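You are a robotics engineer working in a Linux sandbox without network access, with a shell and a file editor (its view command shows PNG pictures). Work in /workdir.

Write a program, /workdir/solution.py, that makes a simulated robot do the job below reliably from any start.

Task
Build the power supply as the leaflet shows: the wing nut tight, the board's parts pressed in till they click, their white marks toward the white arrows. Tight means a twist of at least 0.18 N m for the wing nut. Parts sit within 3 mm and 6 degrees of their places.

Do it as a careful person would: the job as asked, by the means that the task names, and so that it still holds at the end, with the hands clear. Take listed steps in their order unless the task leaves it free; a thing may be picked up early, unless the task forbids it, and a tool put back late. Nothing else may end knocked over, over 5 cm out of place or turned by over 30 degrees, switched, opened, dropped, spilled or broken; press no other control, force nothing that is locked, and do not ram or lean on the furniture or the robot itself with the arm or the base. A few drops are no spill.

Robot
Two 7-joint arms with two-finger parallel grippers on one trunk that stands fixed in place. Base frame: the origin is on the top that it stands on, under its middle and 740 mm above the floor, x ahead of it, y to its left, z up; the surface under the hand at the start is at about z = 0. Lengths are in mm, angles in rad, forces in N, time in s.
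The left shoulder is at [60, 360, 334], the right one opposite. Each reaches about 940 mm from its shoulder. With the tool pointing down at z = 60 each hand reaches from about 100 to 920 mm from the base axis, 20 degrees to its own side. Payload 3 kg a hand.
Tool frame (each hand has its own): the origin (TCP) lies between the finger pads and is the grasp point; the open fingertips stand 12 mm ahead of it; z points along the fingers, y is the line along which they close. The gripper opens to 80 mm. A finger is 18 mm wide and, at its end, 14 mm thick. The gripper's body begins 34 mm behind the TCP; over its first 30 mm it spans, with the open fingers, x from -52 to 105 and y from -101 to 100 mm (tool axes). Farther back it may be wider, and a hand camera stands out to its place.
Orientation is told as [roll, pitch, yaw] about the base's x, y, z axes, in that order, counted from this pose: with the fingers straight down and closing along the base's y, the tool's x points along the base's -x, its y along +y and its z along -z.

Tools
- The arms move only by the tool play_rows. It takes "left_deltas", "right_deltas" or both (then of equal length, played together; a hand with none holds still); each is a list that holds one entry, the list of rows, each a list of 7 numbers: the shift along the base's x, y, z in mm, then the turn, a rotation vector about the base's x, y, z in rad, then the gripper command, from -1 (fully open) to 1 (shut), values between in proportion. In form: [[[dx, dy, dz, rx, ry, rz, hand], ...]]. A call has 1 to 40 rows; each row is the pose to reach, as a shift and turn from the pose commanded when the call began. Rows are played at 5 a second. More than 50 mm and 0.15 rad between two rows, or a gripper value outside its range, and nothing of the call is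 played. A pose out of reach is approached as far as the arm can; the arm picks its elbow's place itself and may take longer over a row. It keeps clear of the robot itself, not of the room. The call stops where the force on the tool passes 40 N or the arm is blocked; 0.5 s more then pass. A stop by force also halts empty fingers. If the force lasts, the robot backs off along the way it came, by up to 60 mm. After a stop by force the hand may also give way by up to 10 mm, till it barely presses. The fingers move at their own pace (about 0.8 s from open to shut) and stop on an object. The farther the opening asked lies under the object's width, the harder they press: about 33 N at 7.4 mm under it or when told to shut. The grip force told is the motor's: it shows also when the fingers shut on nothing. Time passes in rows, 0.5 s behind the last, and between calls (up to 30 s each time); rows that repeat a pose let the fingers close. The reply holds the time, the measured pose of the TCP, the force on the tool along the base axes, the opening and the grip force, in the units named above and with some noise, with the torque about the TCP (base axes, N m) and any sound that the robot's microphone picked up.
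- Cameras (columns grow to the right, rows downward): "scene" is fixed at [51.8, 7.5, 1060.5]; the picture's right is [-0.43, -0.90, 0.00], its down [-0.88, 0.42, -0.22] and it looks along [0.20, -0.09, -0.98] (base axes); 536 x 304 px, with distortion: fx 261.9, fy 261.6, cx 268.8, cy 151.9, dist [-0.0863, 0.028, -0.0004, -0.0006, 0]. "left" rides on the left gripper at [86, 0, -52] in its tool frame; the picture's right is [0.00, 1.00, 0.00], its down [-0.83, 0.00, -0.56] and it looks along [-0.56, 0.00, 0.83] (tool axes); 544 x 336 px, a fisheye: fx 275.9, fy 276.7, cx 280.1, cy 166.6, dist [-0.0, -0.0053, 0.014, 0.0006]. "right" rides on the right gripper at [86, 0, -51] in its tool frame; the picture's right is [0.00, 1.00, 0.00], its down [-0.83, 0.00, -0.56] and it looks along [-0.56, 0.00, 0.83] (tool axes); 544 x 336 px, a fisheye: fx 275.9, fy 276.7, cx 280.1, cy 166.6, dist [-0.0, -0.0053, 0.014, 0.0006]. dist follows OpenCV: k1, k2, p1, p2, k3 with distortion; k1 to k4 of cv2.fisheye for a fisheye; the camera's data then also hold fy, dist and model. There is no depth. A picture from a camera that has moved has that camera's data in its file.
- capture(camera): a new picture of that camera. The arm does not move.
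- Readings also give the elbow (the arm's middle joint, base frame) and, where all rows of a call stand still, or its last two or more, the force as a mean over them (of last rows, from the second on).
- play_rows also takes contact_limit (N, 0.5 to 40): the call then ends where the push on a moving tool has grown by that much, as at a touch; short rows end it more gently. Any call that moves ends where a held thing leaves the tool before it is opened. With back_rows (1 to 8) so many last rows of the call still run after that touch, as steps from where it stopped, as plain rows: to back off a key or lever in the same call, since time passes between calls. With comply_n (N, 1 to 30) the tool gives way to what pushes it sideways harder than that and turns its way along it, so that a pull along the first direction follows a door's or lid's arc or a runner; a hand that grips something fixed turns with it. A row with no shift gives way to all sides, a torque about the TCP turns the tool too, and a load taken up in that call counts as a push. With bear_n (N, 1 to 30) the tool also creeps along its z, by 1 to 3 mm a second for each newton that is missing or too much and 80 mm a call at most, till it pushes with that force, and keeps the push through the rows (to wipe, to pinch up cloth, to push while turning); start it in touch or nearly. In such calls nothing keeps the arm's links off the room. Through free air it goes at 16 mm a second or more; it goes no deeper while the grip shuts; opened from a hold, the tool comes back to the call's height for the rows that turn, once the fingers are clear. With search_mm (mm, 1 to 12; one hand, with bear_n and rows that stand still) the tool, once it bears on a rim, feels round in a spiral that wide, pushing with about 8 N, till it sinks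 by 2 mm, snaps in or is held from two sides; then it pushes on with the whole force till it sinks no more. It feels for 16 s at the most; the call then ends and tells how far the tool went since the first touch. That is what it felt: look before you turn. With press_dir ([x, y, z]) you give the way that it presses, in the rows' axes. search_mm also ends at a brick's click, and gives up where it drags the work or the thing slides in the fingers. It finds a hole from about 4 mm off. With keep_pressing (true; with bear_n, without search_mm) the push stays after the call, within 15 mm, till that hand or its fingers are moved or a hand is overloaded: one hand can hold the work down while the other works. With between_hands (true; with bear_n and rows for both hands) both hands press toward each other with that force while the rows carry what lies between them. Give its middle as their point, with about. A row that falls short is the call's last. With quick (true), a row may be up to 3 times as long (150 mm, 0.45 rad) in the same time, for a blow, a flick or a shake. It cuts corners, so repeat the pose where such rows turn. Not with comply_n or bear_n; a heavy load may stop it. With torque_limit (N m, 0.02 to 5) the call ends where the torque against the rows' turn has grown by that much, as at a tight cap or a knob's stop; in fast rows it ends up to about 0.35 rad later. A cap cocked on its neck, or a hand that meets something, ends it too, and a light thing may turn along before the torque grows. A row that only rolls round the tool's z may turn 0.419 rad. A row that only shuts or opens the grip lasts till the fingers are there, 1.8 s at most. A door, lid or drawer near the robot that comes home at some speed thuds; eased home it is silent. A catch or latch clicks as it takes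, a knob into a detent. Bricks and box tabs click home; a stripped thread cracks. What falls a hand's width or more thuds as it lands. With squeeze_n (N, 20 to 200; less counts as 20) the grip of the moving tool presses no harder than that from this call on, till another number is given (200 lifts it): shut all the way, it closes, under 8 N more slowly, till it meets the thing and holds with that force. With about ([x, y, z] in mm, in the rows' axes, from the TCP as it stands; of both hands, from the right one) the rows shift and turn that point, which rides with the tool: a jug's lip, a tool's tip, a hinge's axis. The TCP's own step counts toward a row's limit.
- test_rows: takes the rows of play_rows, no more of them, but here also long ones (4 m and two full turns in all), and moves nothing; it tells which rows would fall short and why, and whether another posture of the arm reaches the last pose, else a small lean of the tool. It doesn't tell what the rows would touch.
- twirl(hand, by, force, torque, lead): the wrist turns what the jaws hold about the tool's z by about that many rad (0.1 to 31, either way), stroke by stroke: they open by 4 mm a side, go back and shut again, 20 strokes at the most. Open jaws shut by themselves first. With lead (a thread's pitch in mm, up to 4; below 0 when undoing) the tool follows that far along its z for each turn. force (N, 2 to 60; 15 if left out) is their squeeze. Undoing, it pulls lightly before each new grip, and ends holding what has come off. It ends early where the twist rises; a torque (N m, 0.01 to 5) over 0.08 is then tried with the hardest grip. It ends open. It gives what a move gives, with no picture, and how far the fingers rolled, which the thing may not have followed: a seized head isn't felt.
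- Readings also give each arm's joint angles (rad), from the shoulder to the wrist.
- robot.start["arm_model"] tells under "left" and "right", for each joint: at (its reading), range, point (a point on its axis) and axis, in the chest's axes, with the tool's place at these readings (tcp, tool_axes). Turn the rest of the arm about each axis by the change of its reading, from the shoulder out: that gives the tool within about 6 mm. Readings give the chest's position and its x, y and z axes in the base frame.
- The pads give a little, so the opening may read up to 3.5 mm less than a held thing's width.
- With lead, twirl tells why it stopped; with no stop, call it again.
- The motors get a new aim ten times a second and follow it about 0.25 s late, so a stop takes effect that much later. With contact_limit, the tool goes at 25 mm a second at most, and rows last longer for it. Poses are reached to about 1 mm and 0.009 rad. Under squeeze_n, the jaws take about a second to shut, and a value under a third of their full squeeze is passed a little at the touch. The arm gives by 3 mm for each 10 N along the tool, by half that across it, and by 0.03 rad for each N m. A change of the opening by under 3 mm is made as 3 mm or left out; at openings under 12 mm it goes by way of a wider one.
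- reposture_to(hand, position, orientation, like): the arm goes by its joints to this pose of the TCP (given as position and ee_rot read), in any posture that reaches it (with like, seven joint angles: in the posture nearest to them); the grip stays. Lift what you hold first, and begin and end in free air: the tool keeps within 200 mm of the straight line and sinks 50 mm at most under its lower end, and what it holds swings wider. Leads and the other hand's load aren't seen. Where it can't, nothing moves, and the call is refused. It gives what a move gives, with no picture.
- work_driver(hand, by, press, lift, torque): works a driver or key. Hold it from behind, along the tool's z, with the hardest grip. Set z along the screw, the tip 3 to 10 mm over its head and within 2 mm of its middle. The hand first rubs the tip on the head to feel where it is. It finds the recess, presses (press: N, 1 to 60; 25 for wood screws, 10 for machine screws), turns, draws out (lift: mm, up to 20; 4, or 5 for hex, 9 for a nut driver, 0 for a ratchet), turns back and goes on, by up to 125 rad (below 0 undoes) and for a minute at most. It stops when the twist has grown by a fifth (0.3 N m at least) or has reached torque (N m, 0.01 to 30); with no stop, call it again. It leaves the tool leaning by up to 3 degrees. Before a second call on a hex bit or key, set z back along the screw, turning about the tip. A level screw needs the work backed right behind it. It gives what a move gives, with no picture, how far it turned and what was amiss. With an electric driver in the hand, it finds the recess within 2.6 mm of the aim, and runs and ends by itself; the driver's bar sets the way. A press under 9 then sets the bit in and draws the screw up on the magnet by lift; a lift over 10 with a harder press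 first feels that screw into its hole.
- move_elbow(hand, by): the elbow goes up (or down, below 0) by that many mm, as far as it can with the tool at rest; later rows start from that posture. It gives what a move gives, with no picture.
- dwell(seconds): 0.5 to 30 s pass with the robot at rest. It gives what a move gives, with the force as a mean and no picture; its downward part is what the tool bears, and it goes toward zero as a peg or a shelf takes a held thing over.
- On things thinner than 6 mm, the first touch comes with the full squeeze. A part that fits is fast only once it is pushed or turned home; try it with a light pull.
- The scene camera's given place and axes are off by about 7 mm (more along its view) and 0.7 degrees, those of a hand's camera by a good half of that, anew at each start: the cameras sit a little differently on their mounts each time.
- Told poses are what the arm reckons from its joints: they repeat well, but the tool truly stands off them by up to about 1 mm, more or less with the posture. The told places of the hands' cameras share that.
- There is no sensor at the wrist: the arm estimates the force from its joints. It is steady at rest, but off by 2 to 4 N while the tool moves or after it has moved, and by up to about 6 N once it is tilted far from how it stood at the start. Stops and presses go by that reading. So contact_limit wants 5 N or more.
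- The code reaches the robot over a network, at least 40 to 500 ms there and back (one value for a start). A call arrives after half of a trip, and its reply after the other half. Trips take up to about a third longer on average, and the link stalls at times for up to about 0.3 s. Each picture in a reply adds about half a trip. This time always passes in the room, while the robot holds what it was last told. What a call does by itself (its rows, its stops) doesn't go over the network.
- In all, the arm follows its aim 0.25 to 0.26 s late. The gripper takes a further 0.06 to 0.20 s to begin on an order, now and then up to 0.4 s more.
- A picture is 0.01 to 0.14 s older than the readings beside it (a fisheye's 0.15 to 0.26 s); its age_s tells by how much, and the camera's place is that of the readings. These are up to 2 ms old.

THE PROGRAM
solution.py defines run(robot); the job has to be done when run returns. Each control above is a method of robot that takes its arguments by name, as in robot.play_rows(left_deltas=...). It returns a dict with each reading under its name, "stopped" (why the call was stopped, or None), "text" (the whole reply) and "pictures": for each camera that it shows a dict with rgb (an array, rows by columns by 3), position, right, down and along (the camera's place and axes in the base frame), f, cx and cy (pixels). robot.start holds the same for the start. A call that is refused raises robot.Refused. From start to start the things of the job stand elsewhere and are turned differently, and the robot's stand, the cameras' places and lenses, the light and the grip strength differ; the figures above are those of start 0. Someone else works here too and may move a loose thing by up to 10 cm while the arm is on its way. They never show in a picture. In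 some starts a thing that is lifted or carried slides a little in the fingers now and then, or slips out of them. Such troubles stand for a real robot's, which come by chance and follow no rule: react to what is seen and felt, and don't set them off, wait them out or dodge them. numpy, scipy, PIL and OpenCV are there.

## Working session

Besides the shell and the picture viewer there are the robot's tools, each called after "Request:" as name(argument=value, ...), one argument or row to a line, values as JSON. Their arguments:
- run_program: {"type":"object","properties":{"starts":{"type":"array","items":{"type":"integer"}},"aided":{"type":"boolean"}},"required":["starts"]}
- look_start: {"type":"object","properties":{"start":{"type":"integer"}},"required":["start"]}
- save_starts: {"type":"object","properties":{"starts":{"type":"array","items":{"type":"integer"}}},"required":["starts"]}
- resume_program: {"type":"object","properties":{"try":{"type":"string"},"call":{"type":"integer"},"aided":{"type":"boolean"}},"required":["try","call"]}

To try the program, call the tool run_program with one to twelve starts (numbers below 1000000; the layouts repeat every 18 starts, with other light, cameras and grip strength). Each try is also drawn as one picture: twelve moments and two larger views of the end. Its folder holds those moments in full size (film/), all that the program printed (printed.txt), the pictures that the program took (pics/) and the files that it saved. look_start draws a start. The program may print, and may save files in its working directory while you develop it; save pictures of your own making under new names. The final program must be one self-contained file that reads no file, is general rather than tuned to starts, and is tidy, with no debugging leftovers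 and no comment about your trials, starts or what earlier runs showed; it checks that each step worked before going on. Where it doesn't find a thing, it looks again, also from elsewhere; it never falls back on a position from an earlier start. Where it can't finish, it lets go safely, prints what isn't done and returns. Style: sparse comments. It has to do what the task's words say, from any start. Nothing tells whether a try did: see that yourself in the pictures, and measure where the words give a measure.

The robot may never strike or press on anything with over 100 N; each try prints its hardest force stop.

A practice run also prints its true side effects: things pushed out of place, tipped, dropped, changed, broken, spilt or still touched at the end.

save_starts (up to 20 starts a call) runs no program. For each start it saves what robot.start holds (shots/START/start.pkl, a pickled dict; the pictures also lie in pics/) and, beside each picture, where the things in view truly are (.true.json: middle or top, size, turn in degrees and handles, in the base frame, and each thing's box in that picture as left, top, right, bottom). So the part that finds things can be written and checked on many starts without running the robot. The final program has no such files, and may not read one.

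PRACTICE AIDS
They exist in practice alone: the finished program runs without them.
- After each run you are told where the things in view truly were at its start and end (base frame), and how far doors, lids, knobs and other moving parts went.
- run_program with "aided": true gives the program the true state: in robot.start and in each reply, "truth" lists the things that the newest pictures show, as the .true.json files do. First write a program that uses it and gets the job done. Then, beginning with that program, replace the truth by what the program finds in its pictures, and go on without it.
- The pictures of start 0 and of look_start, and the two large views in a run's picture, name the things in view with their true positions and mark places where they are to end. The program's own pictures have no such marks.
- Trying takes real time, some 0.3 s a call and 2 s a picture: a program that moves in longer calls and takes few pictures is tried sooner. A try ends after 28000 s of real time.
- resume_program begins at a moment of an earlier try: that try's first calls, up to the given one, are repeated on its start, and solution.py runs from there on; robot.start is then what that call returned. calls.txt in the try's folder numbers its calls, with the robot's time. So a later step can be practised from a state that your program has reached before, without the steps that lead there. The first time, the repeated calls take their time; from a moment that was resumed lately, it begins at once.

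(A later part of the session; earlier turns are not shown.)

```bash
cd /workdir && cat src/30_view.py src/32_search.py src/34_calib.py src/36_locate.py src/38_survey.py
```

```text
# ---------------------------------------------------------------- pictures and fitting

class View:
    """A hand camera's picture. `tool` is the hand's pose, `mount` the camera's pose on the hand."""

    def __init__(self, picture, hand, tool, mount, opening, balance=1.0):
        self.rgb = (picture["rgb"] * balance).astype(np.float32)
        self.glaring = picture["rgb"] > 248
        self.focal = np.array([picture["f"], picture["fy"]])
        self.centre = np.array([picture["cx"], picture["cy"]])
        self.bend = np.r_[np.asarray(picture["dist"])[::-1], 1.0]
        self.hand, self.tool, self.mount, self.opening = hand, tool, mount, opening
        self.hiding = []

    @property
    def camera(self):
        return self.tool @ self.mount

    def free_pixels(self, obstacles):
        """True inside the picture's rim, where none of the obstacles shows."""
        height, width = self.rgb.shape[:2]
        pixels = grid(np.arange(1, width, 2.0), np.arange(1, height, 2.0))
        free = self.inside(pixels) & np.isinf(cast(obstacles, self.rays(pixels))[0])
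        free = cv2.erode(free.reshape(height // 2, -1).astype(np.uint8), np.ones((3, 3)))
        return cv2.resize(free, (width, height), interpolation=cv2.INTER_NEAREST)

    @cached_property
    def odds(self):
        """The paints' odds, blank at the picture's rim and where the own hand shows."""
        return paint_odds(self) * self.free_pixels(self.obstacles()[:3])

    def project(self, points):
        across = np.hypot(points[..., 0], points[..., 1]) + 1e-9
        angle = np.minimum(np.arctan2(across, points[..., 2]), 1.5)
        scale = angle * np.polyval(self.bend, angle ** 2) / across
        return points[..., :2] * scale[..., None] * self.focal + self.centre

    def rays(self, pixels):
        flat = (pixels - self.centre) / self.focal
        bent = angle = np.linalg.norm(flat, axis=-1) + 1e-9
        for _ in range(6):
            angle = bent / np.polyval(self.bend, angle ** 2)
        return np.concatenate([flat * (np.sin(angle) / bent)[..., None], np.cos(angle)[..., None]], -1)

    def pixels(self, points):
        return self.project(carry(inverse(self.camera), points))

    def inside(self, pixels, border=3):
        size = np.array(self.rgb.shape[1::-1])
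        within = np.all((pixels > border) & (pixels < size - 1 - border), -1)
        return within & (np.linalg.norm(pixels - self.centre, axis=-1) < 1.05 * self.focal[0])

    def obstacles(self):
        """The own hand and other known things in the way, in the camera's frame."""
        own = hand_shapes(self.opening, inverse(self.mount), PAD_SEEN)[:2] + [(PALM_SEEN, inverse(self.mount))]
        return own + [(shape, inverse(self.camera) @ place) for shape, place in self.hiding]


def sample(image, pixels):
    flat = pixels.reshape(len(pixels), -1, 2).astype(np.float32)
    values = cv2.remap(image, flat[..., 0], flat[..., 1], cv2.INTER_CUBIC, borderMode=cv2.BORDER_REPLICATE)
    return values.reshape(pixels.shape[:-1] + image.shape[2:])


class Edges:
    """The edge pieces of a shape that a view should show, with the contrast found across each."""

    STEP = 0.5

    def __init__(self, view, shape, place, reach, background):
        ends = carry(place, shape.ends)
        middle = ends.mean(1)
        facing = np.einsum("nfk,nk->nf", shape.faces @ place[:3, :3].T, unit(middle)) < 0
        pixels = view.project(ends)
        along = pixels[:, 1] - pixels[:, 0]
        length = np.linalg.norm(along, axis=1)
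        shown = np.where(shape.smooth, facing[:, 0] != facing[:, 1], facing.any(1))
        index = np.flatnonzero(shown & (length > 1) & view.inside(view.project(middle), reach + 2))
        spot, across = view.project(middle[index]), unit(along[index]) @ [[0, 1], [-1, 0]]
        probes = view.rays(spot + np.array([0, -0.9, 0.9])[:, None, None] * across).reshape(-1, 3)
        found = cast([(shape, place)] + view.obstacles(), probes, background)
        depth, paint, normal, owner = (a.reshape((3, len(index)) + a.shape[1:]) for a in found)
        distance = np.linalg.norm(middle[index], axis=1)
        hidden = (depth[0] < distance - 0.7) | ((owner > 0) & (depth < distance)).any(0)
        same = paint[1] == paint[2]
        crease = np.sum(normal[1] * normal[2], 1) < 0.85
        keep = ~hidden & (~same | crease) & (owner[1:] == 0).any(0)
        self.view, self.index = view, index[keep]
        self.points = shape.ends[self.index].mean(1)
        self.spot, self.across, self.outline = spot[keep], across[keep], ~same[keep]
        self.weight = np.minimum(length[self.index] / 6, 1) * np.where(self.outline, 1, 0.5)
        self.offsets = np.arange(-reach, reach + 0.1, self.STEP)
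        self.contrast = np.zeros((0, len(self.offsets)))
        if len(self.index):
            self.measure(along[self.index], paint[1, keep], paint[2, keep])

    def measure(self, along, before, after):
        steps = np.r_[self.offsets[0] - np.array([2, 1]) * self.STEP, self.offsets,
                      self.offsets[-1] + np.array([1, 2]) * self.STEP]
        grid = (self.spot[:, None, None] + self.across[:, None, None] * steps[:, None, None]
                + along[:, None, None] * np.linspace(-0.4, 0.4, 5)[:, None])
        profile = sample(self.view.rgb, grid).mean(2)
        slope = (profile[:, 4:] - profile[:, :-4] + profile[:, 3:-1] - profile[:, 1:-3]) / (6 * self.STEP)
        expected = COLOURS[after] - COLOURS[before]
        signed = (np.linalg.norm(expected, axis=1) > 85) & ~SHADE_UNKNOWN[before] & ~SHADE_UNKNOWN[after]
        size = np.linalg.norm(slope, axis=2)
        matching = np.maximum(np.einsum("nsk,nk->ns", slope, unit(expected)), 0.25 * size)
        self.contrast = np.where(signed[:, None], matching, size)
        self.clear = self.contrast / (self.contrast + 2.5 + 0.05 * profile[:, 2:-2].mean(2))

    def expected(self, place):
        return np.sum((self.view.project(carry(place, self.points)) - self.spot) * self.across, 1)

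    def nearest(self, expected, width):
        """Offset and trust of the best peak of contrast near each expected offset."""
        left, middle, right = self.contrast[:, :-2], self.contrast[:, 1:-1], self.contrast[:, 2:]
        peaks = self.offsets[1:-1] + self.STEP * np.clip(
            0.5 * (right - left) / np.maximum(2 * middle - left - right, 1e-6), -1, 1)
        merit = self.clear[:, 1:-1] ** 2 * ((middle >= left) & (middle > right))
        merit = merit * np.exp(-0.5 * ((peaks - expected[:, None]) / width) ** 2)
        rows, best = np.arange(len(peaks)), merit.argmax(1)
        return peaks[rows, best], merit[rows, best]


def fit_edges(views, shape, locate, spread, reaches=(6, 3, 2), background="mat"):
    """Finds the numbers for which locate(numbers, view), the shape's pose in each camera, suits the pictures.

    The numbers start at zero and are expected within `spread`. Also gives the share of edges that were found.
    """
    spread = np.asarray(spread, float)
    numbers, share = np.zeros(len(spread)), 0.0
    for reach in reaches:
        sets = [Edges(view, shape, locate(numbers, view), reach + 1, background) for view in views]
        sets = [edges for edges in sets if len(edges.index)]
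        if not sets:
            return numbers, 0.0

        def offsets(values):
            return [edges.expected(locate(values, edges.view)) for edges in sets]

        origin, base = numbers.copy(), np.concatenate(offsets(numbers))
        slopes = np.array([np.concatenate(offsets(numbers + step * 1e-3)) - base
                           for step in np.diag(spread)]).T * 1e3
        cuts = np.cumsum([len(edges.index) for edges in sets])[:-1]
        weight = np.concatenate([edges.weight for edges in sets])
        for width in np.geomspace(0.7 * reach, max(0.25 * reach, 0.6), 6):
            now = base + slopes @ ((numbers - origin) / spread)
            found, trust = np.hstack([edges.nearest(at, width) for edges, at in zip(sets, np.split(now, cuts))])
            weighted = slopes.T * (trust * weight / (0.7 * width) ** 2)
            numbers = numbers + spread * np.linalg.solve(weighted @ slopes + np.eye(len(spread)),
                                                         weighted @ (found - now) - numbers / spread)
        outline = weight * np.concatenate([edges.outline for edges in sets])
        share = np.sum(np.minimum(trust / 0.3, 1) * outline) / (np.sum(outline) + 3)
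    return numbers, share



def log_colour(rgb):
    """Brightness and two hue coordinates."""
    red, green, blue = np.moveaxis(np.log(rgb + 6.0), -1, 0)
    return (red + green + blue) / 3, red - green, blue - green


def odds_table():
    """For each paint and colour, the log of how much better that paint explains it than the surroundings do."""
    rgb = (np.indices((LEVELS,) * 3).reshape(3, -1).T * 16 / (LEVELS - 1)) ** 2
    shade, warm, cool = log_colour(rgb)
    noise = 2 * np.sum(1 / (rgb + 6.0) ** 2, -1)
    chances = np.zeros((len(PAINTS), len(rgb)))
    for row, (name, (colour, hue_spread, shade_spread)) in zip(chances, PAINTS.items()):
        gloss = 0 if name in ("mat", "hole", "other") else 1
        for sheen, share in ((0, 0.55), (22, 0.22), (55, 0.12), (110, 0.06), (200, 0.05)):
            lit = np.multiply(colour, 1 + sheen / 28) if name in METALS else np.add(colour, gloss * sheen)
            usual = log_colour(np.minimum(lit, 255))
            share *= 0.2 if sheen > 100 and name not in METALS else 1
            variance = (hue_spread / (1 + gloss * sheen / 150)) ** 2 + noise
            misfit = ((warm - usual[1]) ** 2 + (cool - usual[2]) ** 2) / variance + ((shade - usual[0]) / shade_spread) ** 2
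            row += share * np.exp(-0.5 * misfit) / (variance * shade_spread)
    stray = 0.1 * chances[PAINT["other"]] + 0.02
    odds = np.log((chances + stray) / (0.7 * chances[PAINT["mat"]] + 0.3 * chances.mean(0) + stray))
    odds[PAINT["other"]] = 0
    return np.clip(odds, -3, 3).astype(np.float32).reshape(-1, LEVELS, LEVELS, LEVELS)


LEVELS = 65
ODDS = odds_table()


def paint_odds(view):
    rgb = cv2.GaussianBlur(np.where(view.glaring, 255, np.minimum(view.rgb, 255)), (0, 0), 0.6)
    red, green, blue = np.moveaxis(np.rint(np.sqrt(rgb) * (LEVELS - 1) / 16).astype(int), -1, 0)
    return ODDS[:, red, green, blue]


def pixels_over(view, shape, place, samples):
    """A grid of about that many pixels over the shape, and its pitch."""
    outline = view.pixels(carry(place, shape.corners))
    low, high = outline.min(0), outline.max(0)
    step = max(np.sqrt(np.prod(high - low) / samples), 0.8)
    return grid(*(np.arange(first + step / 2, last, step) for first, last in zip(low, high))), step


def colour_scores(view, shape, places, shifts=np.zeros((1, 3)), samples=900):
    """How well the picture's colours suit the shape at each place, for each shift of it; in mm^2 of evidence."""
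    odds, to_camera = view.odds, inverse(view.camera)
    scores = np.zeros((len(places), len(shifts)))
    for row, place in zip(scores, places):
        seen, (pixels, step) = to_camera @ place, pixels_over(view, shape, place, samples)
        rays = view.rays(pixels)
        depth, paint, _ = shape.cast(seen, rays)
        shown = depth < cast(view.obstacles(), rays)[0]
        moves = view.pixels(place[:3, 3] + shifts) - view.project(seen[:3, 3])
        columns, rows = np.moveaxis(np.rint(pixels[shown] + moves[:, None]).astype(int), -1, 0)
        found = odds[paint[shown], np.clip(rows, 0, odds.shape[1] - 1), np.clip(columns, 0, odds.shape[2] - 1)]
        row[:] = found @ (depth[shown] * step / view.focal[0]) ** 2
    return scores


def pattern_misfits(view, shape, places):
    """How badly the shape's paints suit the picture at places that share one outline, with light and shade fitted; in mm^2."""
    pixels, step = pixels_over(view, shape, places[0], 2500)
    pixels = pixels[view.inside(pixels)]
    rays = view.rays(pixels)
    depth, paint, normal = map(np.array, zip(*(shape.cast(inverse(view.camera) @ place, rays) for place in places)))
    shown = np.all(depth < cast(view.obstacles(), rays)[0], 0)
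    if shown.sum() < 20:
        return np.zeros(len(places))
    excess = np.log(np.maximum(sample(view.rgb, pixels[shown]), 0) + 6) - np.log(COLOURS[paint[:, shown]] + 6)
    light, trust = np.dstack([np.ones(excess.shape[:2]), normal[:, shown]]), np.ones(excess.shape[:2])
    for _ in range(3):
        weighted = light.transpose(0, 2, 1) * trust[:, None]
        gain = light @ np.linalg.solve(weighted @ light + np.diag([0.1, 20, 20, 20]), weighted @ excess.mean(2, keepdims=True))
        trust = 1 / (1 + 2 * np.mean((excess - gain) ** 2, 2))
    return -np.log(trust) @ (depth[0, shown] * step / view.focal[0]) ** 2



def untwist(frame):
    return np.r_[frame[:3, 3], Rotation.from_matrix(frame[:3, :3]).as_rotvec()]


def sight_board(view, place, reaches=(12, 8, 5, 3, 2), spread=(5, 5, 5, 0.02, 0.02, 0.02)):
    """The board's pose in the camera's frame, and the share of its edges that were found."""
    seen = inverse(view.camera) @ place
    ahead = shift(z=abs(seen[:3, 2] @ seen[:3, 3] / seen[2, 2]))
    numbers, share = fit_edges([view], BOARD, lambda n, _: ahead @ twist(n) @ inverse(ahead) @ seen, spread, reaches)
    return ahead @ twist(numbers) @ inverse(ahead) @ seen, share


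def solve_mount(sightings, board):
    """The camera's pose on the hand and the board's place, from (tool pose, board in the camera) pairs."""
    middle = shift(0, -45, PCB_TOP)

    def unpack(numbers):
        return TOLD_MOUNT @ twist(numbers[:6]), board @ twist(np.r_[numbers[6:9], 0, 0, numbers[9]])

    def misfit(numbers):
        mount, place = unpack(numbers)
        errors = [untwist(inverse(place @ middle) @ tool @ mount @ seen @ middle) / np.repeat([0.5, 0.0025], 3)
                  for tool, seen in sightings]
        return np.r_[np.ravel(errors), numbers / [4, 4, 5, 0.01, 0.01, 0.01, 30, 30, 0.6, 0.2]]

    return unpack(least_squares(misfit, np.zeros(10), x_scale="jac").x)


def fit_mount(views, board):
    """The same from the views of one hand. Views that fit badly are left out until the others have helped them."""
    for least in (0.9, 0.8, 0.8):
        found = [(view.tool, *sight_board(view, board)) for view in views]
        best = max(share for _, _, share in found)
        sightings = [(tool, seen) for tool, seen, share in found if share > max(least * best, 0.45)]
        debug("mount", [round(share, 2) for _, _, share in found])
        if sightings:
            mount, board = solve_mount(sightings, board)
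            for view in views:
                view.mount = mount
    return len(sightings), board


def set_down(shape, spot, spin):
    """The pose of a shape that rests on the bench at that spot, turned by `spin`."""
    return shift(spot[0], spot[1], -carry(spin, shape.corners)[:, 2].min()) @ spin


def underside(shape, place):
    return carry(place, shape.corners)[:, 2].min()


def refine(views, shape, place, spread, reaches=(5, 3, 2), background="mat", axes=np.eye(4)):
    """Fits the shape's edges, moving it along and turning it about the given axes.

    Blur makes things look a little larger or smaller, so their size is fitted too. The views of the first one's hand
    are trusted; those of the other hand may be a little offset."""
    pivot = pose(place[:3, 3], axes[:3, :3])
    within = inverse(pivot) @ place
    mixed = any(view.hand != views[0].hand for view in views)

    def seen(numbers, view):
        offset = shift(*numbers[7:]) if view.hand != views[0].hand else np.eye(4)
        result = inverse(view.camera) @ offset @ pivot @ twist(numbers) @ within
        return shift(*result[:3, 3] * numbers[6]) @ result

    spread = (*spread, 0.8 / np.linalg.norm(np.ptp(shape.corners, axis=0))) + (0.7,) * 3 * mixed
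    numbers, share = fit_edges(views, shape, seen, spread, reaches, background)
    return pivot @ twist(numbers) @ within, share


def best_places(views, shape, places, shifts, count, samples=500):
    """The most likely poses by colour, no two of them alike: (score, pose)."""
    scores = sum(colour_scores(view, shape, places, shifts, samples) for view in views) / len(views)
    found = []
    for k in np.argsort(-scores.max(1)):
        place = shift(*shifts[scores[k].argmax()]) @ places[k]
        if all(gap(place, other)[1] > 25 for _, other in found):
            found.append((scores[k].max(), place))
        if len(found) == count:
            break
    return found


def best_guise(views, shape, place, guises, margin=0):
    """The pose, turned in itself so that the marks fit. The first guise is favoured by the margin."""
    places = [place @ guise for guise in guises]
    misfits = sum(pattern_misfits(view, shape, places) for view in views)
    misfits[0] -= margin
    return places[misfits.argmin()]


def read_marks(views, kind, place, margin=0):
    guises = [end @ turn("z", spin) for end in kind.ends for spin in kind.spins]
    if len(guises) > 1:
        place = best_guise(views, kind.shape, place, guises, margin)
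    if kind.spins is FINE:
        fitted = refine(views, kind.shape, place, (0.5, 0.5, 0.5, 0.005, 0.005, 0.1), (4, 3, 2), "other", place)[0]
        place = place @ turn("z", heading((inverse(place) @ fitted)[:, 0]))
    return place


def evidence(views, kind, place):
    """The colour score of a part for each mm^2 of its outline: about 2 where it is, below 0 on the bare mat."""
    scores = [colour_scores(view, kind.shape, [place], samples=1500)[0, 0] for view in views]
    return np.mean(scores) / np.prod(np.sort(np.ptp(kind.shape.corners, axis=0)) ** (0.5, 0.5, 1))


ANY_TURN = [pose(axes=axes) for axes in Rotation.random(700, random_state=0).as_matrix()]


def settle(views, kind, place, flat):
    """Fits a part that lies flat on the bench, or leans anyhow."""
    axis = place[:3, 1 if kind is KINDS["fuse"] else 2]
    rolls = abs(axis[2]) < 0.5 and not kind.pinches[0].yaws
    spread = (2, 2, 0.5, 0.15 if rolls else 0.005, 0.005, 0.15) if flat else (2, 2, 2, 0.2, 0.2, 0.2)
    for reaches in ((7, 5, 3), (4, 3, 2)):
        place = read_marks(views, kind, place)
        place = set_down(kind.shape, place[:2, 3], pose(axes=place[:3, :3])) if flat else place
        place, share = refine(views, kind.shape, place, spread, reaches, axes=turn("z", heading(axis)))
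    return place, share


def locate(views, kind, spot, reach):
    """The pose of a part that lies or leans near the spot, and the share of its edges found."""
    steps = np.linspace(-reach, reach, 11 + int(reach / 3))
    shifts, found = grid(steps, steps, [0]), []
    for poses, count, flat, merit in ((resting_poses(kind, spot, kind.rests[:1]), 2, True, 1.0),
                                      (resting_poses(kind, spot, kind.rests[1:]), 2, True, 0.88),
                                      ([set_down(kind.shape, spot, spin) for spin in ANY_TURN], 5, False, 0.85)):
        for _, place in best_places(views, kind.shape, poses, shifts, count, 250) if poses else []:
            place, share = settle(views, kind, place, flat)
            found.append((merit * share * max(evidence(views, kind, place) + 1, 0.01) ** 0.5, share, place))
        if max(found, key=lambda fit: fit[0])[1] > 0.8:
            break
    debug("locate", [(round(m, 2), round(s, 2), round(lean(p))) for m, s, p in found])
    _, share, place = max(found, key=lambda fit: fit[0])
    return place, share


def relocate_held(views, kind, place):
    """The pose of a part that may have slid or swung between the first view's pads, and the share of its edges found."""
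    own = views[0]
    sight, closing = unit(place[:3, 3] - own.camera[:3, 3]), own.tool[:3, 1]
    shifts = np.outer(np.arange(-20, 20.1, 1.0), unit(np.cross(sight, closing)))
    places = [shift(*place[:3, 3] + sight * depth) @ twist(np.r_[0, 0, 0, closing * swing]) @ pose(axes=place[:3, :3])
              for depth in np.arange(-16, 16.1, 4 / len(views)) for swing in np.radians(np.arange(-72, 73, 8))]
    scores = sum(colour_scores(view, kind.shape, places, shifts, 700)
                 / np.array([np.sum((each[:3, 3] - view.camera[:3, 3]) ** 2) for each in places])[:, None]
                 * np.sum((place[:3, 3] - view.camera[:3, 3]) ** 2) for view in views)
    starts = [shift(*shifts[scores[k].argmax()]) @ places[k] for k in np.argsort(-scores.max(1))[:6]]
    fits = [refine(views, kind.shape, start, (3, 0.3, 3, 0.01, 0.12, 0.005), (6, 4, 3, 2), "other", own.tool)
            for start in starts + [place]]
    return max(fits, key=lambda fit: fit[1])

# ---------------------------------------------------------------- finding things on the bench

CELL = 3.0
BENCH_X, BENCH_Y = np.arange(0, 720, CELL), np.arange(-690, 690, CELL)


def white_balance(views):
    """The gains that give the mat, which fills most of the bench, its usual colour."""
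    points, colours = grid(np.arange(120, 520, 8.0), np.arange(-520, 520, 8.0), [0]), []
    for view in views:
        pixels = view.pixels(points)
        near = np.linalg.norm(points[:, :2] - view.camera[:2, 3], axis=1) < 330
        colours.append(sample(view.rgb, pixels[near & view.inside(pixels)]))
    colours = np.vstack(colours)
    blueness = colours[:, 2] / (colours[:, 0] + colours[:, 1] + 12)
    return COLOURS[PAINT["mat"]] / np.median(colours[blueness > np.quantile(blueness, 0.4)], 0)


def bench_map(views, layer, height):
    """The mean of what the views show at that height over the bench, the nearer ones counting more."""
    points = grid(BENCH_X, BENCH_Y, [height])
    total, weights = np.zeros((2, len(points)))
    for view in views:
        sight = points - view.camera[:3, 3]
        pixels = view.pixels(points).astype(np.float32).reshape(len(BENCH_Y), -1, 2)
        value, free = (cv2.remap(image.astype(np.float32), pixels, None, cv2.INTER_LINEAR).ravel()
                       for image in (layer(view), view.free_pixels(view.obstacles())))
        weight = (free > 0.99) * (400 / np.linalg.norm(sight, axis=1)) ** 4
        total, weights = total + weight * value, weights + weight
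    return (total / (weights + 0.02)).reshape(len(BENCH_Y), -1)


def patches(marked, least):
    """The bench points of each connected patch of at least that area, the largest first."""
    labels, count = ndimage.label(marked, np.ones((3, 3)))
    found = [np.argwhere(labels == k + 1) for k in range(count)]
    found = [np.c_[BENCH_X[cells[:, 1]], BENCH_Y[cells[:, 0]]] for cells in found if len(cells) * CELL ** 2 >= least]
    return sorted(found, key=len, reverse=True)


def off_mat(view):
    """The pixels that differ from the mat around them."""
    strange = np.dstack(log_colour(cv2.GaussianBlur(view.rgb, (0, 0), 0.7))) - log_colour(COLOURS[PAINT["mat"]])
    strange = (strange / (0.8, 0.15, 0.15)).astype(np.float32)
    matlike = np.exp(-0.5 * np.sum(strange ** 2, 2, keepdims=True))
    around = cv2.GaussianBlur(np.dstack([matlike * strange, matlike]), (0, 0), 18)
    return np.sum((strange - around[..., :3] / (around[..., 3:] + 0.12)) ** 2, 2) > 1


def filled_map(views, height):
    """Where something stands on the mat."""
    bare = patches(bench_map(views, lambda view: ~off_mat(view), height) > 0.7, 0)[0]
    inside = np.zeros((len(BENCH_Y), len(BENCH_X)), np.uint8)
    cv2.fillConvexPoly(inside, cv2.convexHull(np.rint((bare - (BENCH_X[0], BENCH_Y[0])) / CELL).astype(np.int32)), 1)
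    return bench_map(views, off_mat, height) * cv2.erode(inside, np.ones((5, 5)))


def match(layers, yaws):
    """The pose at which weighted rectangles (x, y, dx, dy, weight) collect the most from their maps."""
    offsets = grid(*[np.arange(-85, 86) * CELL] * 2)
    found = []
    for yaw in yaws:
        local, total = offsets @ turn("z", yaw)[:2, :2], 0
        for image, rectangles in layers:
            kernel = sum(weight * np.all(np.abs(local - (x, y)) < (dx / 2, dy / 2), 1) for x, y, dx, dy, weight in rectangles)
            total = total + cv2.filter2D(image, -1, kernel.reshape(171, 171) * 1.0, borderType=cv2.BORDER_CONSTANT)
        row, column = np.unravel_index(total.argmax(), total.shape)
        found.append((total.max() * CELL ** 2, BENCH_X[column], BENCH_Y[row], yaw))
    score, x, y, yaw = max(found)
    return score, shift(x, y) @ turn("z", yaw)


def find_board(views):
    filled = filled_map(views, 7)
    green = bench_map(views, lambda view: view.odds[PAINT["pcb"]] > 0.5, PCB_TOP)
    score, place = match([(filled, [(0, 0, 150, 320, 2), (0, 0, 190, 360, -1)]),
                          (green, [(0, -47, 136, 214, 2), (0, 0, 150, 320, -1)])], range(-180, 180, 4))
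    debug("board", score)
    if score < 30000:
        return None
    place = refine(best_views(views, place[:3, 3], 3), BOARD, place, (6, 6, 3, 0.005, 0.005, 0.04), (8, 5, 3))[0]
    return shift(*place[:2, 3]) @ turn("z", heading(place[:, 0]))


def find_leaflet(views):
    score, place = match([(bench_map(views, off_mat, 0), [(60, 0, 120, 420, 1), (-10, 0, 20, 420, -4),
                                                         (15, 225, 30, 30, -3), (15, -225, 30, 30, -3)])], range(-30, 31))
    debug("leaflet", score)
    return place if score > 15000 else None


def find_holder(views):
    filled = filled_map(views, 7)
    score, place = match([(filled, [(0, 0, 52, 230, 2), (0, 0, 90, 268, -1)])], range(-90, 90, 2))
    debug("holder", score)
    if score < 4000:
        return None
    views = best_views(views, place[:3, 3], 3)
    place = max((place @ turned for turned in HALF_TURNS),
                key=lambda each: sum(colour_scores(view, HOLDER, [each], samples=2500)[0, 0] for view in views))
    return refine(views, HOLDER, place, (4, 4, 0.5, 0.002, 0.002, 0.03))[0]


def resting_poses(kind, spot, rests):
    """The poses in which a part can lie at a spot."""
    poses = []
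    for rest in rests:
        level = abs(rest[2, 2]) > 0.99
        yaws = [0] if level and (kind.round or len(kind.spins) > 4) else range(0, 360, 15)
        spins = [0] if level else kind.spins[::max(len(kind.spins) // 4, 1)]
        poses += [set_down(kind.shape, spot, turn("z", yaw) @ rest @ turn("z", spin)) for yaw in yaws for spin in spins]
    return poses


def overlap(kind, place, spot):
    """The share that a patch and the part's footprint have in common."""
    def covered(points):
        return np.min([kind.bulk.distance(place, np.c_[points, np.full(len(points), z)]) for z in (3, 8)], 0) < 2.5

    common = covered(spot).sum()
    return common / (len(spot) + covered(place[:2, 3] + CELL * grid(*[np.arange(-14, 15)] * 2)).sum() - common)


def find_parts(views, kinds, doubtful):
    """A pose or None for each of the kinds, from the patches on the mat that nothing known explains.

    With `doubtful`, unusual poses and poor matches count too."""
    spots = [spot for spot in patches(filled_map(views, 6) > 0.6, 90) if len(spot) * CELL ** 2 < 9000][:24]
    scores, places = np.zeros((len(kinds), len(spots))), {}
    for column, spot in enumerate(spots):
        near = best_views(views, np.r_[spot.mean(0), 8], 2)
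        reach = max(7, np.ptp(spot, axis=0).max() / 4)
        shifts = grid(*[np.linspace(-reach, reach, 9)] * 2, [0])
        for row, kind in enumerate(kinds):
            if (id(kind), column) not in places:
                poses = resting_poses(kind, spot.mean(0), kind.rests if doubtful else kind.rests[:1])
                score, place = best_places(near, kind.shape, poses, shifts, 1, 200)[0]
                score *= overlap(kind, place, spot) ** 2
                if score > 30:
                    score *= refine(near, kind.shape, place, (2, 2, 1, 0.03, 0.03, 0.15), (3, 2, 1))[1]
                places[id(kind), column] = score, place
            scores[row, column] = max(places[id(kind), column][0], 0)
    found = [None] * len(kinds)
    for row, column in zip(*linear_sum_assignment(np.sqrt(scores), maximize=True)):
        debug(row, spots[column].mean(0), scores[row, column], np.sort(scores[row])[-2:], np.sort(scores[:, column])[-2:])
        if scores[row, column] > (3 if doubtful else 30):
            found[row] = places[id(kinds[row]), column][1]
    return found


def best_views(views, spot, count):
    """The views that show the spot unhidden and largest."""
    def merit(view):
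        around = spot + 14 * grid([-1, 0, 1], [-1, 0, 1], [0])
        seen = carry(inverse(view.camera), around)
        distance = np.linalg.norm(seen, axis=1)
        free = view.inside(view.project(seen)) & (cast(view.obstacles(), unit(seen))[0] > distance)
        return free.mean() ** 2 / distance.mean()
    merits = [merit(view) for view in views]
    return [views[k] for k in np.argsort(merits)[::-1][:count] if merits[k] >= 0.35 * max(merits)]
```

```bash
cd /workdir && cat src/45_grasp.py src/50_arm.py src/55_motion.py
```

```text
# ---------------------------------------------------------------- grasps

class Field:
    """Distances to a shape, in a table."""

    def __init__(self, shape, step):
        self.low, self.step = shape.corners.min(0) - 12, step
        xs, ys, zs = (np.arange(low, high + 12 + step, step) for low, high in zip(self.low, shape.corners.max(0)))
        self.table = np.array([shape.distance(np.eye(4), grid([x], ys, zs)).reshape(len(ys), -1) for x in xs], np.float32)

    def distance(self, points):
        cells = np.clip(((points - self.low) / self.step + 0.5).astype(int), 0, np.array(self.table.shape) - 1)
        return self.table[cells[..., 0], cells[..., 1], cells[..., 2]]


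PALM_FIELD, FINGER_FIELD = Field(PALM, 2.0), Field(FINGER, 0.5)


def hand_distance(points, opening):
    """How far points, given in the tool's frame, are from the hand."""
    mirrored = points.copy()
    mirrored[..., 1] = np.abs(points[..., 1]) - opening / 2
    return np.minimum(PALM_FIELD.distance(points), FINGER_FIELD.distance(mirrored))


@cache
def hand_points(opening):
    points = np.vstack([carry(place, shape.ends[:, 0]) for shape, place in hand_shapes(opening)])
    return points[np.unique(np.rint(points / 2), axis=0, return_index=True)[1]]


def hand_room(tool, opening, things):
    """The gap between the hand and the nearest of the things, up to 10 mm."""
    points, room = carry(tool, hand_points(round(opening, 1))), 10.0
    for shape, place in things:
        if shape.distance(place, carry(tool, [(0, 0, -70)]))[0] < 170:
            theirs = carry(inverse(tool) @ place, shape.ends[:, 0])
            room = min(room, shape.distance(place, points).min(), hand_distance(theirs, opening).min())
    return room


@dataclass(eq=False)
class Grasp:
    tool: np.ndarray        # in the part's frame
    width: float
    cost: float
    way: tuple              # which pinch, yaw and tilt
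    squared: object = None  # the grasp that it becomes if the jaws turn the part as they close


@cache
def pinch_table(pinch, tilt):
    """Levels on the part's axis and depths in the jaws for a pinch, with costs. Long contacts cost little."""
    breadth, low, high = pinch.breadth, pinch.low, pinch.high
    face = grid(np.linspace(-breadth, breadth, 1 + 2 * int(breadth)), [0], np.linspace(low, high, 1 + 2 * int(high - low)))
    spots = (grid(np.arange(low - 9, high + 9, 0.5 if high - low < 15 else 1.5), [3]) if tilt % 180 == 0
             else grid(np.arange(low - 6, high + 6.1, 2.0), np.arange(1.5, 11.6, 1.0)))
    rows = []
    for level, depth in spots:
        touch = carry(inverse(shift(z=level) @ turn("y", tilt) @ DOWN @ shift(z=3 - depth)), face)[:, ::2]
        touch = touch[np.all(np.abs(touch) < 8.6, 1)]
        if len(touch) > 2:
            span, margin = np.sqrt(12 * touch.var(0).sum()), 9 - np.abs(touch.mean(0)).max()
            rows.append((level, depth, (max(15 - span, 0) / 7) ** 2 + (max(8 - margin, 0) / 4) ** 2))
    return np.array(sorted(rows, key=lambda row: row[2])).reshape(-1, 3)


def grasps(kind, place, tilts, most_lean, start=0):
    """The pinches of a part at that place that come from above and clear the bench, cheapest first.

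    The yaws round a cylinder are counted from `start`."""
    found = []
    for number, pinch in enumerate(kind.pinches):
        base = place @ pinch.frame
        for yaw, tilt in grid(pinch.yaws or np.arange(0, 360, 30) + start, tilts):
            frame = turn("z", yaw) @ turn("y", tilt) @ DOWN
            upward = (base @ frame)[2, :3]
            leaning, slope = np.degrees([np.arccos(np.clip(-upward[2], -1, 1)), np.arcsin(min(abs(upward[1]), 1))])
            if leaning > most_lean or slope > (35 if pinch.yaws else 20):
                continue
            rows = pinch_table(pinch, tilt)
            lowest = (hand_points(pinch.width + 7) @ upward).min()
            rows = rows[base[2, 3] + rows[:, 0] * base[2, 2] - rows[:, 1] * upward[2] + lowest > 0.6]
            for level, depth, cost in rows[np.unique(rows[:, 0], return_index=True)[1]]:
                found.append(Grasp(pinch.frame @ shift(z=level) @ frame @ shift(z=-depth), pinch.width,
                                   cost + 0.5 * (leaning / 45) ** 2 + (slope / 15) ** 2, (number, yaw, tilt)))
    return sorted(found, key=lambda grasp: grasp.cost)


def hands_apart(lift, finals):
    """The gaps between a hand that holds a part and another in each of the final grasps, all of one width."""
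    steps = inverse(lift.tool) @ np.array([final.tool for final in finals])
    back, gaps = np.linalg.inv(steps), np.full(len(finals), 10.0)
    for stride, own_play, their_play in ((13, 0, HANDOVER_PLAY), (1, 0, HANDOVER_PLAY), (1, HANDOVER_PLAY, 0)):
        own, theirs = lift.width + own_play, finals[0].width + their_play
        for frames, moved, fixed in ((steps, theirs, own), (back, own, theirs)):
            clear, points = gaps > 2, hand_points(moved)[::stride]
            points = points[points[:, 2] > -90] @ frames[clear, :3, :3].transpose(0, 2, 1) + frames[clear, None, :3, 3]
            gaps[clear] = np.minimum(gaps[clear], hand_distance(points, fixed).min(1))
    return gaps


HANDOVER_PLAY = 8

# ---------------------------------------------------------------- arms

# Balls round an arm that stands straight up: the joint that carries each, x, y, z over the base, radius.
LINK_BALLS = np.array([
    (0, 0, 0, 165, 60), (0, 0, 0, 215, 60), (0, 0, -15, 265, 64), (0, 0, -25, 325, 62), (0, 0, -78, 333, 58),
    (1, 0, 78, 333, 58), (1, 0, 25, 341, 62), (1, 0, 15, 400, 64), (1, 0, 0, 450, 60), (1, 0, 0, 500, 60),
    (2, 0, 0, 555, 60), (2, 41, 15, 602, 66), (2, 82, 0, 649, 60), (2, 82, 60, 649, 58),
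    (3, 82, -60, 649, 58), (3, 41, -15, 697, 66), (3, 0, 0, 745, 60), (4, 0, 0, 800, 60), (4, 0, 12, 855, 56),
    (4, 0, 70, 880, 37), (4, 0, 82, 920, 38), (4, 0, 88, 960, 39), (4, 0, 88, 995, 43), (4, 0, 88, 1033, 47),
    (5, 0, 0, 1033, 57), (5, -44, 0, 1025, 54), (5, -88, 0, 1050, 48), (5, -88, 0, 990, 47), (6, -88, 0, 1112, 50)])
CARRIERS = LINK_BALLS[:, 0]
FIRST_FREE, FIRST_FOREARM, FIRST_WRIST, FIRST_HAND = 7, 19, 24, len(LINK_BALLS)


def hand_balls(opening):
    """Balls (x, y, z, radius) in the tool's frame that enclose the hand."""
    balls = [(0, y, z, 27) for y in np.linspace(-84, 84, 7) for z in (-51, -82)]
    balls += [(-36, 0, -60, 29), (50, 0, -70, 18), (88, 0, -51, 21), (0, 0, -120, 52)]
    balls += [(0, side * (opening / 2 + y), z, r) for side in (-1, 1) for y, z, r in ((7, 3, 15), (17, -20, 18))]
    return np.array(balls, float)


def ball_gaps(centres, radii, other_centres, other_radii):
    """For each of the first balls, the distance from its surface to the nearest of the others."""
    squares = (np.sum(centres ** 2, -1)[..., None] + np.sum(other_centres ** 2, -1)[:, None]
               - 2 * centres @ other_centres.transpose(0, 2, 1))
    return (np.sqrt(np.abs(squares)) - other_radii).min(-1) - radii


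def segment_distance(points, first, last):
    run = last - first
    share = np.clip(np.sum((points - first) * run, -1) / np.sum(run * run, -1), 0, 1)
    return np.linalg.norm(points - first - share[..., None] * run, axis=-1)


class Arm:
    """One arm's kinematics and its present state."""

    def __init__(self, hand, start):
        model, chest = start["arm_model"][hand], np.array(start["chest position"])
        self.hand = hand
        self.pivots, self.axes = np.array(model["point"]) + chest, unit(np.array(model["axis"]))
        self.rest, (self.low, self.high) = np.array(model["at"]), np.array(model["range"]).T
        self.rest_tool = pose(model["tcp"] + chest, Rotation.from_matrix(np.transpose(model["tool_axes"])).as_matrix())
        self.crosses = np.array([np.cross(np.eye(3), axis) for axis in self.axes])
        self.shoulder = self.pivots[0]
        self.side = np.sign(self.shoulder[1])
        self.low, self.high = np.maximum(self.low, -MOST_BEND), np.minimum(self.high, MOST_BEND)
        spins, offsets = (each[0, CARRIERS] for each in self.links(np.zeros(7)))
        self.link_centres = np.einsum("ba,bac->bc", LINK_BALLS[:, 1:4] + self.shoulder * (1, 1, 0) - offsets, spins)
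        self.refused = []
        self.read(start)
        self.aim, self.asked = self.tool, self.opening
        self.mount, self.balance = TOLD_MOUNT, 1.0
        self.load = None

    def read(self, reply):
        angles = Rotation.from_euler("xyz", reply[self.hand + "_ee_rot"])
        self.tool = pose(reply[self.hand + "_position"], angles.as_matrix()) @ DOWN
        self.joints = np.array(reply[self.hand + "_joint angles"])
        self.opening = reply[self.hand + "_width"]
        self.force = np.array(reply[self.hand + "_wrist_force"])
        self.moment = np.array(reply[self.hand + "_moment"])

    def links(self, joints):
        """How each link is turned and shifted from its rest, for rows of joint angles."""
        angles = (np.atleast_2d(joints) - self.rest)[..., None, None]
        spins = np.eye(3) + np.sin(angles) * self.crosses + (1 - np.cos(angles)) * (self.crosses @ self.crosses)
        offsets = self.pivots[..., None] - spins @ self.pivots[..., None]
        for j in range(1, 7):
            spins[:, j], offsets[:, j] = spins[:, j - 1] @ spins[:, j], spins[:, j - 1] @ offsets[:, j] + offsets[:, j - 1]
        return spins, offsets[..., 0]

    def forward(self, joints):
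        """Tool positions and axes, and the joints' pivots and axes, for rows of joint angles."""
        spins, offsets = self.links(joints)
        return (spins[:, 6] @ self.rest_tool[:3, 3] + offsets[:, 6], spins[:, 6] @ self.rest_tool[:3, :3],
                (spins @ self.pivots[..., None])[..., 0] + offsets, (spins @ self.axes[..., None])[..., 0])

    def tool_at(self, joints):
        position, spin = self.forward(joints)[:2]
        return pose(position[0], spin[0])

    def solve(self, target, seeds, steps=40):
        """Joint angles near the seeds that reach the target, which of them do, and how nimble they are."""
        joints = np.atleast_2d(seeds).copy()
        for _ in range(steps):
            position, spin, pivots, axes = self.forward(joints)
            turning = Rotation.from_matrix(target[:3, :3] @ spin.transpose(0, 2, 1)).as_rotvec()
            error = np.c_[(target[:3, 3] - position) / 400, turning]
            rates = np.concatenate([np.cross(axes, position[:, None] - pivots) / 400, axes], 2)
            square = rates.transpose(0, 2, 1) @ rates
            if np.abs(error).max() < 2e-4:
                break
            step = (rates @ np.linalg.solve(square + 1e-3 * np.eye(6), error[..., None]))[..., 0]
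            step *= np.minimum(1, 0.5 / (np.abs(step).max(1, keepdims=True) + 1e-9))
            joints = np.clip(joints + step, self.low + 0.07, self.high - 0.07)
        return joints, np.linalg.norm(error, axis=1) < 2e-3, np.sqrt(np.abs(np.linalg.eigvalsh(square)[:, 0]))

    def balls(self, joints):
        """Centres and radii of the balls round the links, the hand and its load."""
        spins, offsets = self.links(joints)
        carried = np.vstack([hand_balls(self.opening)] + ([self.load.ball()] if self.load else []))
        centres = np.vstack([self.link_centres, carry(self.rest_tool, carried[:, :3])])
        carriers = np.r_[CARRIERS, [6] * len(carried)]
        return ((spins[:, carriers] @ centres[..., None])[..., 0] + offsets[:, carriers],
                np.r_[LINK_BALLS[:, 4], carried[:, 3]])

    def parking(self, spot):
        """A posture out of the way. If the other hand is to work near this arm's base, it turns its back on the spot."""
        ahead, inward = (spot[:2] - self.shoulder[:2]) * (1, -self.side)
        if np.hypot(ahead, inward) < 290:
            return np.r_[np.clip(np.arctan2(inward, ahead) - np.pi, -2.7, -1.3), FOLDED]
        return np.r_[min(self.joints[0], -1.3) if np.abs(self.joints[1:] - FOLDED).max() < 0.2 else -1.3, FOLDED]


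FOLDED = np.array([-0.15, 0, 2.05, 0, 1.2, 0])
MOST_BEND = np.array([4, 4, 2.1, 2.91, 4, 4, 4])


def camera_pose(picture):
    axes = np.c_[picture["right"], picture["down"], picture["along"]]
    return pose(picture["position"], Rotation.from_matrix(axes).as_matrix())


# ---------------------------------------------------------------- moving

MAST = np.array([[10, 0, 70], [-172, 0, 900]], float)
CEILING, BACK, SIDE_TABLES = 870, -560, Shape(1e3).box(0, 1740, 4000, 2000, 0, 290).box(0, -1740, 4000, 2000, 0, 290)
MAST_FOOT = Shape(12).box(-10, 0, 165, 60, 0, 100, "other").rod(0, 0, 100, 0, 60, "other")
ARM_FOOT = Shape(12).rod(0, 0, 150, 0, 150, taper=0.85).box(-85, 0, 140, 190, 0, 25).box(-70, 0, 140, 130, 0, 130)
ARM_TRUNK = Shape(1e3).rod(0, 0, 190, 0, 400).box(-85, 0, 150, 220, 0, 130)
FIXTURES = [(MAST_FOOT, np.eye(4)), (ARM_FOOT, shift(60, 360)), (ARM_FOOT, shift(60, -360))]


class Motion:
    """Moves the arms without touching the room, the things on the bench or each other."""

    def __init__(self, robot):
        self.robot = robot
        self.arms = [Arm(hand, robot.start) for hand in HANDS]
        self.random = np.random.default_rng(0)
        self.reply, self.clicked = robot.start, False

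    def bulk(self):
        """Rough shapes and places of all that stands in the room."""
        raise NotImplementedError

    def other(self, arm):
        return self.arms[1 - self.arms.index(arm)]

    def call(self, control, **arguments):
        try:
            self.reply = getattr(self.robot, control)(**arguments)
        except self.robot.Refused as refusal:
            raise Refusal(str(refusal)) from None
        self.clicked |= any(line.startswith("heard") and ("snap" in line or "click" in line)
                            for line in self.reply["text"].splitlines())
        for arm in self.arms:
            arm.read(self.reply)
        "heard" in self.reply["text"] and debug("HEARD", said(self))
        for arm in self.arms:
            if arm.load and arm.opening < 0.4:
                debug("SLIPPED", said(self), arm.tool[:3, 3])
                arm.load, arm.aim = None, arm.tool
                raise Lost("it slipped out of the jaws")

    def fixed_distance(self, points):
        room = [points[..., 2], CEILING - points[..., 2], points[..., 0] - BACK, segment_distance(points, *MAST) - 30]
        return np.min(room + [shape.distance(place, points) for shape, place in
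                              FIXTURES + [(SIDE_TABLES, np.eye(4))] + self.bulk()], 0)

    def clearance(self, arm, joints, with_hand=True, partner=None):
        """The room that the arm has in each posture. `partner` is a planned posture of the other arm.

        The robot wants a margin between its links. The hand's room at the things is left out unless `with_hand`."""
        mate, joints = self.other(arm), np.atleast_2d(joints)
        (centres, radii), (theirs, their_radii) = arm.balls(joints), mate.balls(mate.joints if partner is None else partner)

        def gaps(first, others, sizes):
            return ball_gaps(centres[:, first:], radii[first:], others, sizes).min(1) - LINK_MARGIN

        outer = slice(FIRST_FREE, None if with_hand else FIRST_HAND)
        room = [(self.fixed_distance(centres[:, outer]) - radii[outer]).min(1),
                gaps(FIRST_FREE, theirs[:, :FIRST_HAND - 1], their_radii[:FIRST_HAND - 1]),
                gaps(FIRST_FOREARM, centres[:, :10], radii[:10]), gaps(FIRST_WRIST, centres[:, 10:14], radii[10:14]),
                ball_gaps(centres[:, outer], radii[outer], theirs[:, FIRST_HAND - 1:], their_radii[FIRST_HAND - 1:]).min(1)]
        return np.min(room + [np.abs(joints - refused).max(1) * 200 - 25 for refused in arm.refused], 0)

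    def postures(self, arm, stations, partner=None):
        """Postures at the first station from which the tool can glide through the others: (cost, joints), best first.

        The other arm is taken to be parked, unless `partner` gives its posture."""
        partner = self.other(arm).parking(stations[0][:3, 3]) if partner is None else partner
        seeds = self.random.uniform(arm.low, arm.high, (150, 7))
        seeds[:60, [1, 3, 5]] = self.random.normal((0, 2.2, 1), 0.4, (60, 3))
        seeds[:60, [0, 2, 4]] *= 0.4
        seeds[60:120, 1:6] = self.random.normal(np.repeat(CRAMPED, 20, 0), (0.3, 0.4, 0.1, 0.3, 0.2))
        seeds[60:120:2, [2, 4]] *= -1
        seeds[0] = arm.joints
        first, good, nimble = arm.solve(stations[0], seeds)
        first, nimble = first[good], nimble[good]
        if not len(first):
            return []
        joints, slack = first, np.minimum(first - arm.low, arm.high - first)
        room = self.clearance(arm, first, partner=partner)
        for before, station in zip(stations, stations[1:]):
            distance, angle = gap(before, station)
            for step in blend(before, station, int(max(distance / 50, angle / 25)) + 1):
                moved, good, now_nimble = arm.solve(step, joints, 12)
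                good &= np.abs(moved - joints).max(1) < 0.7
                joints, nimble = moved, np.minimum(nimble, now_nimble)
                slack = np.minimum(slack, np.minimum(joints - arm.low, arm.high - joints))
                room = np.minimum(room, np.where(good, self.clearance(arm, joints, False, partner), -1))
        cost = (12 * np.sum(np.maximum(0.45 - slack, 0) ** 2, 1) + 60 * np.maximum(0.2 - nimble, 0) ** 2
                + (np.maximum(40 - room, 0) / 30) ** 2 + 0.04 * np.sum((first - arm.joints) ** 2, 1)
                + 0.12 * np.sum(first[:, [2, 4]] ** 2, 1) + 0.05 * first[:, 0] ** 2)
        order = [k for k in np.argsort(cost) if room[k] > 3 and slack[k].min() > 0.1 and nimble[k] > 0.04]
        return [(cost[k], first[k]) for k in order]

    def route(self, arm, goal):
        """Joint angles to pass on a clear way to the goal, or None."""
        ends = np.array([arm.joints, goal])
        tight = self.clearance(arm, ends)

        def free(first, last):
            line = np.linspace(first, last, int(np.abs(last - first).max() / 0.03) + 2)
            away = np.abs(line[:, None] - ends).max(2)
            needed = np.minimum(25, (np.minimum(tight, 25) - 2 + 40 * np.maximum(away - 0.1, 0)).min(1))
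            return all(np.all(self.clearance(arm, line[k::4]) > needed[k::4])
                       for k in (0, 2, 1, 3) if k < len(line))

        if free(*ends):
            return [goal]
        trees = [[(ends[0], None)], [(ends[1], None)]]
        for attempt in range(1200):
            grown, target = trees[attempt % 2], trees[1 - attempt % 2]
            wish = np.clip(self.random.normal(ends[0] + self.random.random() * (ends[1] - ends[0]),
                                              0.3 + attempt / 400), arm.low + 0.1, arm.high - 0.1)
            near = min(grown, key=lambda node: np.sum((node[0] - wish) ** 2))
            node = (near[0] + (wish - near[0]) * min(1, 0.7 / np.abs(wish - near[0]).max()), near)
            if not free(near[0], node[0]):
                continue
            grown.append(node)
            across = min(target, key=lambda other: np.sum((other[0] - node[0]) ** 2))
            if free(node[0], across[0]):
                head, tail = (node, across) if attempt % 2 == 0 else (across, node)
                way = lineage(head)[::-1] + lineage(tail)
                short = [0]
                while short[-1] < len(way) - 1:
                    here = short[-1]
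                    short.append(next(k for k in range(len(way) - 1, here, -1)
                                      if k == here + 1 or free(way[here], way[k])))
                return [way[k] for k in short[1:]]
        return None

    def travel(self, arm, goal, target=None):
        """Goes to a posture through free air; False if there is no way."""
        for _ in range(3):
            way = self.route(arm, goal)
            if way is None:
                debug("no route", arm.joints, goal)
                return False
            stops = np.vstack([np.linspace(first, last, int(np.abs((last - first) * SWING).max()) + 2)[1:]
                               for first, last in zip([arm.joints] + way, way)])
            if all(self.reposture(arm, joints, target if k == len(stops) - 1 else None)
                   for k, joints in enumerate(stops)):
                return True
        return False

    def reposture(self, arm, joints, target=None, splits=1):
        target = arm.tool_at(joints) if target is None else target
        axes = (target @ DOWN)[:3, :3]
        angles = [np.arctan2(axes[2, 1], axes[2, 2]), -np.arcsin(np.clip(axes[2, 0], -1, 1)), np.arctan2(axes[1, 0], axes[0, 0])]
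        try:
            self.call("reposture_to", hand=arm.hand, position=target[:3, 3].tolist(),
                      orientation=[float(angle) for angle in angles], like=joints.tolist())
        except Refusal:
            debug("refused", arm.hand, arm.joints, joints, self.other(arm).joints, self.clearance(arm, joints))
            arm.refused += [joints] * (splits == 0)
            return (splits > 0 and self.reposture(arm, (arm.joints + joints) / 2, None, splits - 1)
                    and self.reposture(arm, joints, target, splits - 1))
        arrived = gap(arm.tool, target)[0] < 4 and not self.reply["stopped"]
        (not arrived or np.abs(arm.joints - joints).max() > 0.2) and debug("reposture off", arm.hand, self.reply["stopped"], gap(arm.tool, target), arm.joints - joints, joints)
        arm.aim = target if arrived else arm.tool
        if self.reply["stopped"]:
            raise Trouble("the arm met something on its way")
        return arrived

    def reach(self, arm, stations, options=None):
        """Brings the tool to the first station, in a posture that suits the others; False if it cannot.

        The other arm makes way, unless it holds something."""
        mate, tried = self.other(arm), []
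        options = self.postures(arm, stations, mate.joints if mate.load else None) if options is None else options
        if options and not mate.load:
            self.park(mate, stations[0][:3, 3])
        for _, joints in options:
            if len(tried) < 3 and all(np.abs(joints - old).max() > 0.8 for old in tried):
                if self.travel(arm, joints, stations[0]):
                    return True
                tried.append(joints)
        return False

    def park(self, arm, spot=np.zeros(3)):
        """Takes the arm out of the way of the other one, which is to work at that spot."""
        goal = arm.parking(spot)
        if np.abs(arm.joints - goal).max() > 0.2 and not self.travel(arm, goal):
            self.glide(arm, shift(z=60) @ arm.aim)
            self.travel(arm, goal)

    def play(self, arm, targets, opening=None, **options):
        """Plays one row for each pose. Gives why the call was stopped, or None."""
        if opening is not None:
            arm.asked = opening
        grip = float(np.clip(1 - arm.asked / 40, -1, 1))
        rows = [[*(target[:3, 3] - arm.aim[:3, 3]).tolist(),
                 *Rotation.from_matrix(target[:3, :3] @ arm.aim[:3, :3].T).as_rotvec().tolist(), grip]
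                for target in targets]
        self.call("play_rows", **{arm.hand + "_deltas": [rows]}, **options)
        distance, angle = gap(arm.tool, targets[-1])
        astray = self.reply["stopped"] or "bear_n" in options or distance > 6 or angle > 2
        astray and not options and debug("astray", self.reply["stopped"], distance, angle, arm.joints)
        arm.aim = arm.tool if astray else targets[-1]
        return self.reply["stopped"]

    def glide(self, arm, target, step=30, opening=None, **options):
        """Moves the tool in a straight line, by `step` in each row. Tells whether it got there."""
        distance, angle = gap(arm.aim, target)
        count = min(int(max(distance / step, angle / 7)) + 1, 38)
        self.play(arm, blend(arm.aim, target, count) + [target], opening, **options)
        return arm.aim is target

    def move(self, arm, target, step=30):
        if not self.glide(arm, target, step):
            raise Trouble("the hand did not get where it should")

    def jaws(self, arm, opening):
        self.play(arm, [arm.aim] * 3, opening)

    def look(self, arm):
        shot = self.robot.capture(camera=arm.hand)
        picture = shot["pictures"][arm.hand]
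        tool = pose(arm.tool[:3, 3], camera_pose(picture)[:3, :3] @ TOLD_MOUNT[:3, :3].T)
        view = View(picture, arm.hand, tool, arm.mount, arm.opening, arm.balance)
        record(view, picture, self, shot)
        return view


LINK_MARGIN = 15
CRAMPED = [(0.3, -0.8, 2.7, 1.8, 0.3), (0.5, 0.3, 2.7, 2.6, -0.25), (1.4, -1.1, 2.7, 1.4, 1.8)]    # for work near the base
SWING = np.array([1.1, 1.1, 1.1, 1.1, 0.8, 0.8, 0.3])
TOLD_MOUNT = shift(86.5, 0, -51.7) @ turn("y", -34.2) @ turn("z", 90)


def blend(first, last, count):
    turning = Rotation.from_matrix(last[:3, :3] @ first[:3, :3].T).as_rotvec()
    return [pose(first[:3, 3] + (last[:3, 3] - first[:3, 3]) * share,
                 Rotation.from_rotvec(turning * share).as_matrix() @ first[:3, :3])
            for share in np.arange(1, count + 1) / count]


def lineage(node):
    return [] if node is None else [node[0]] + lineage(node[1])


def viewpoint(spot, yaw, tilt, distance):
    """The tool's pose at which the camera looks at the spot, `tilt` degrees off the vertical."""
    camera = turn("z", yaw) @ turn("y", 34.2 - tilt) @ DOWN @ pose(axes=TOLD_MOUNT[:3, :3])
    return shift(*spot) @ camera @ shift(z=-distance) @ inverse(TOLD_MOUNT)
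```

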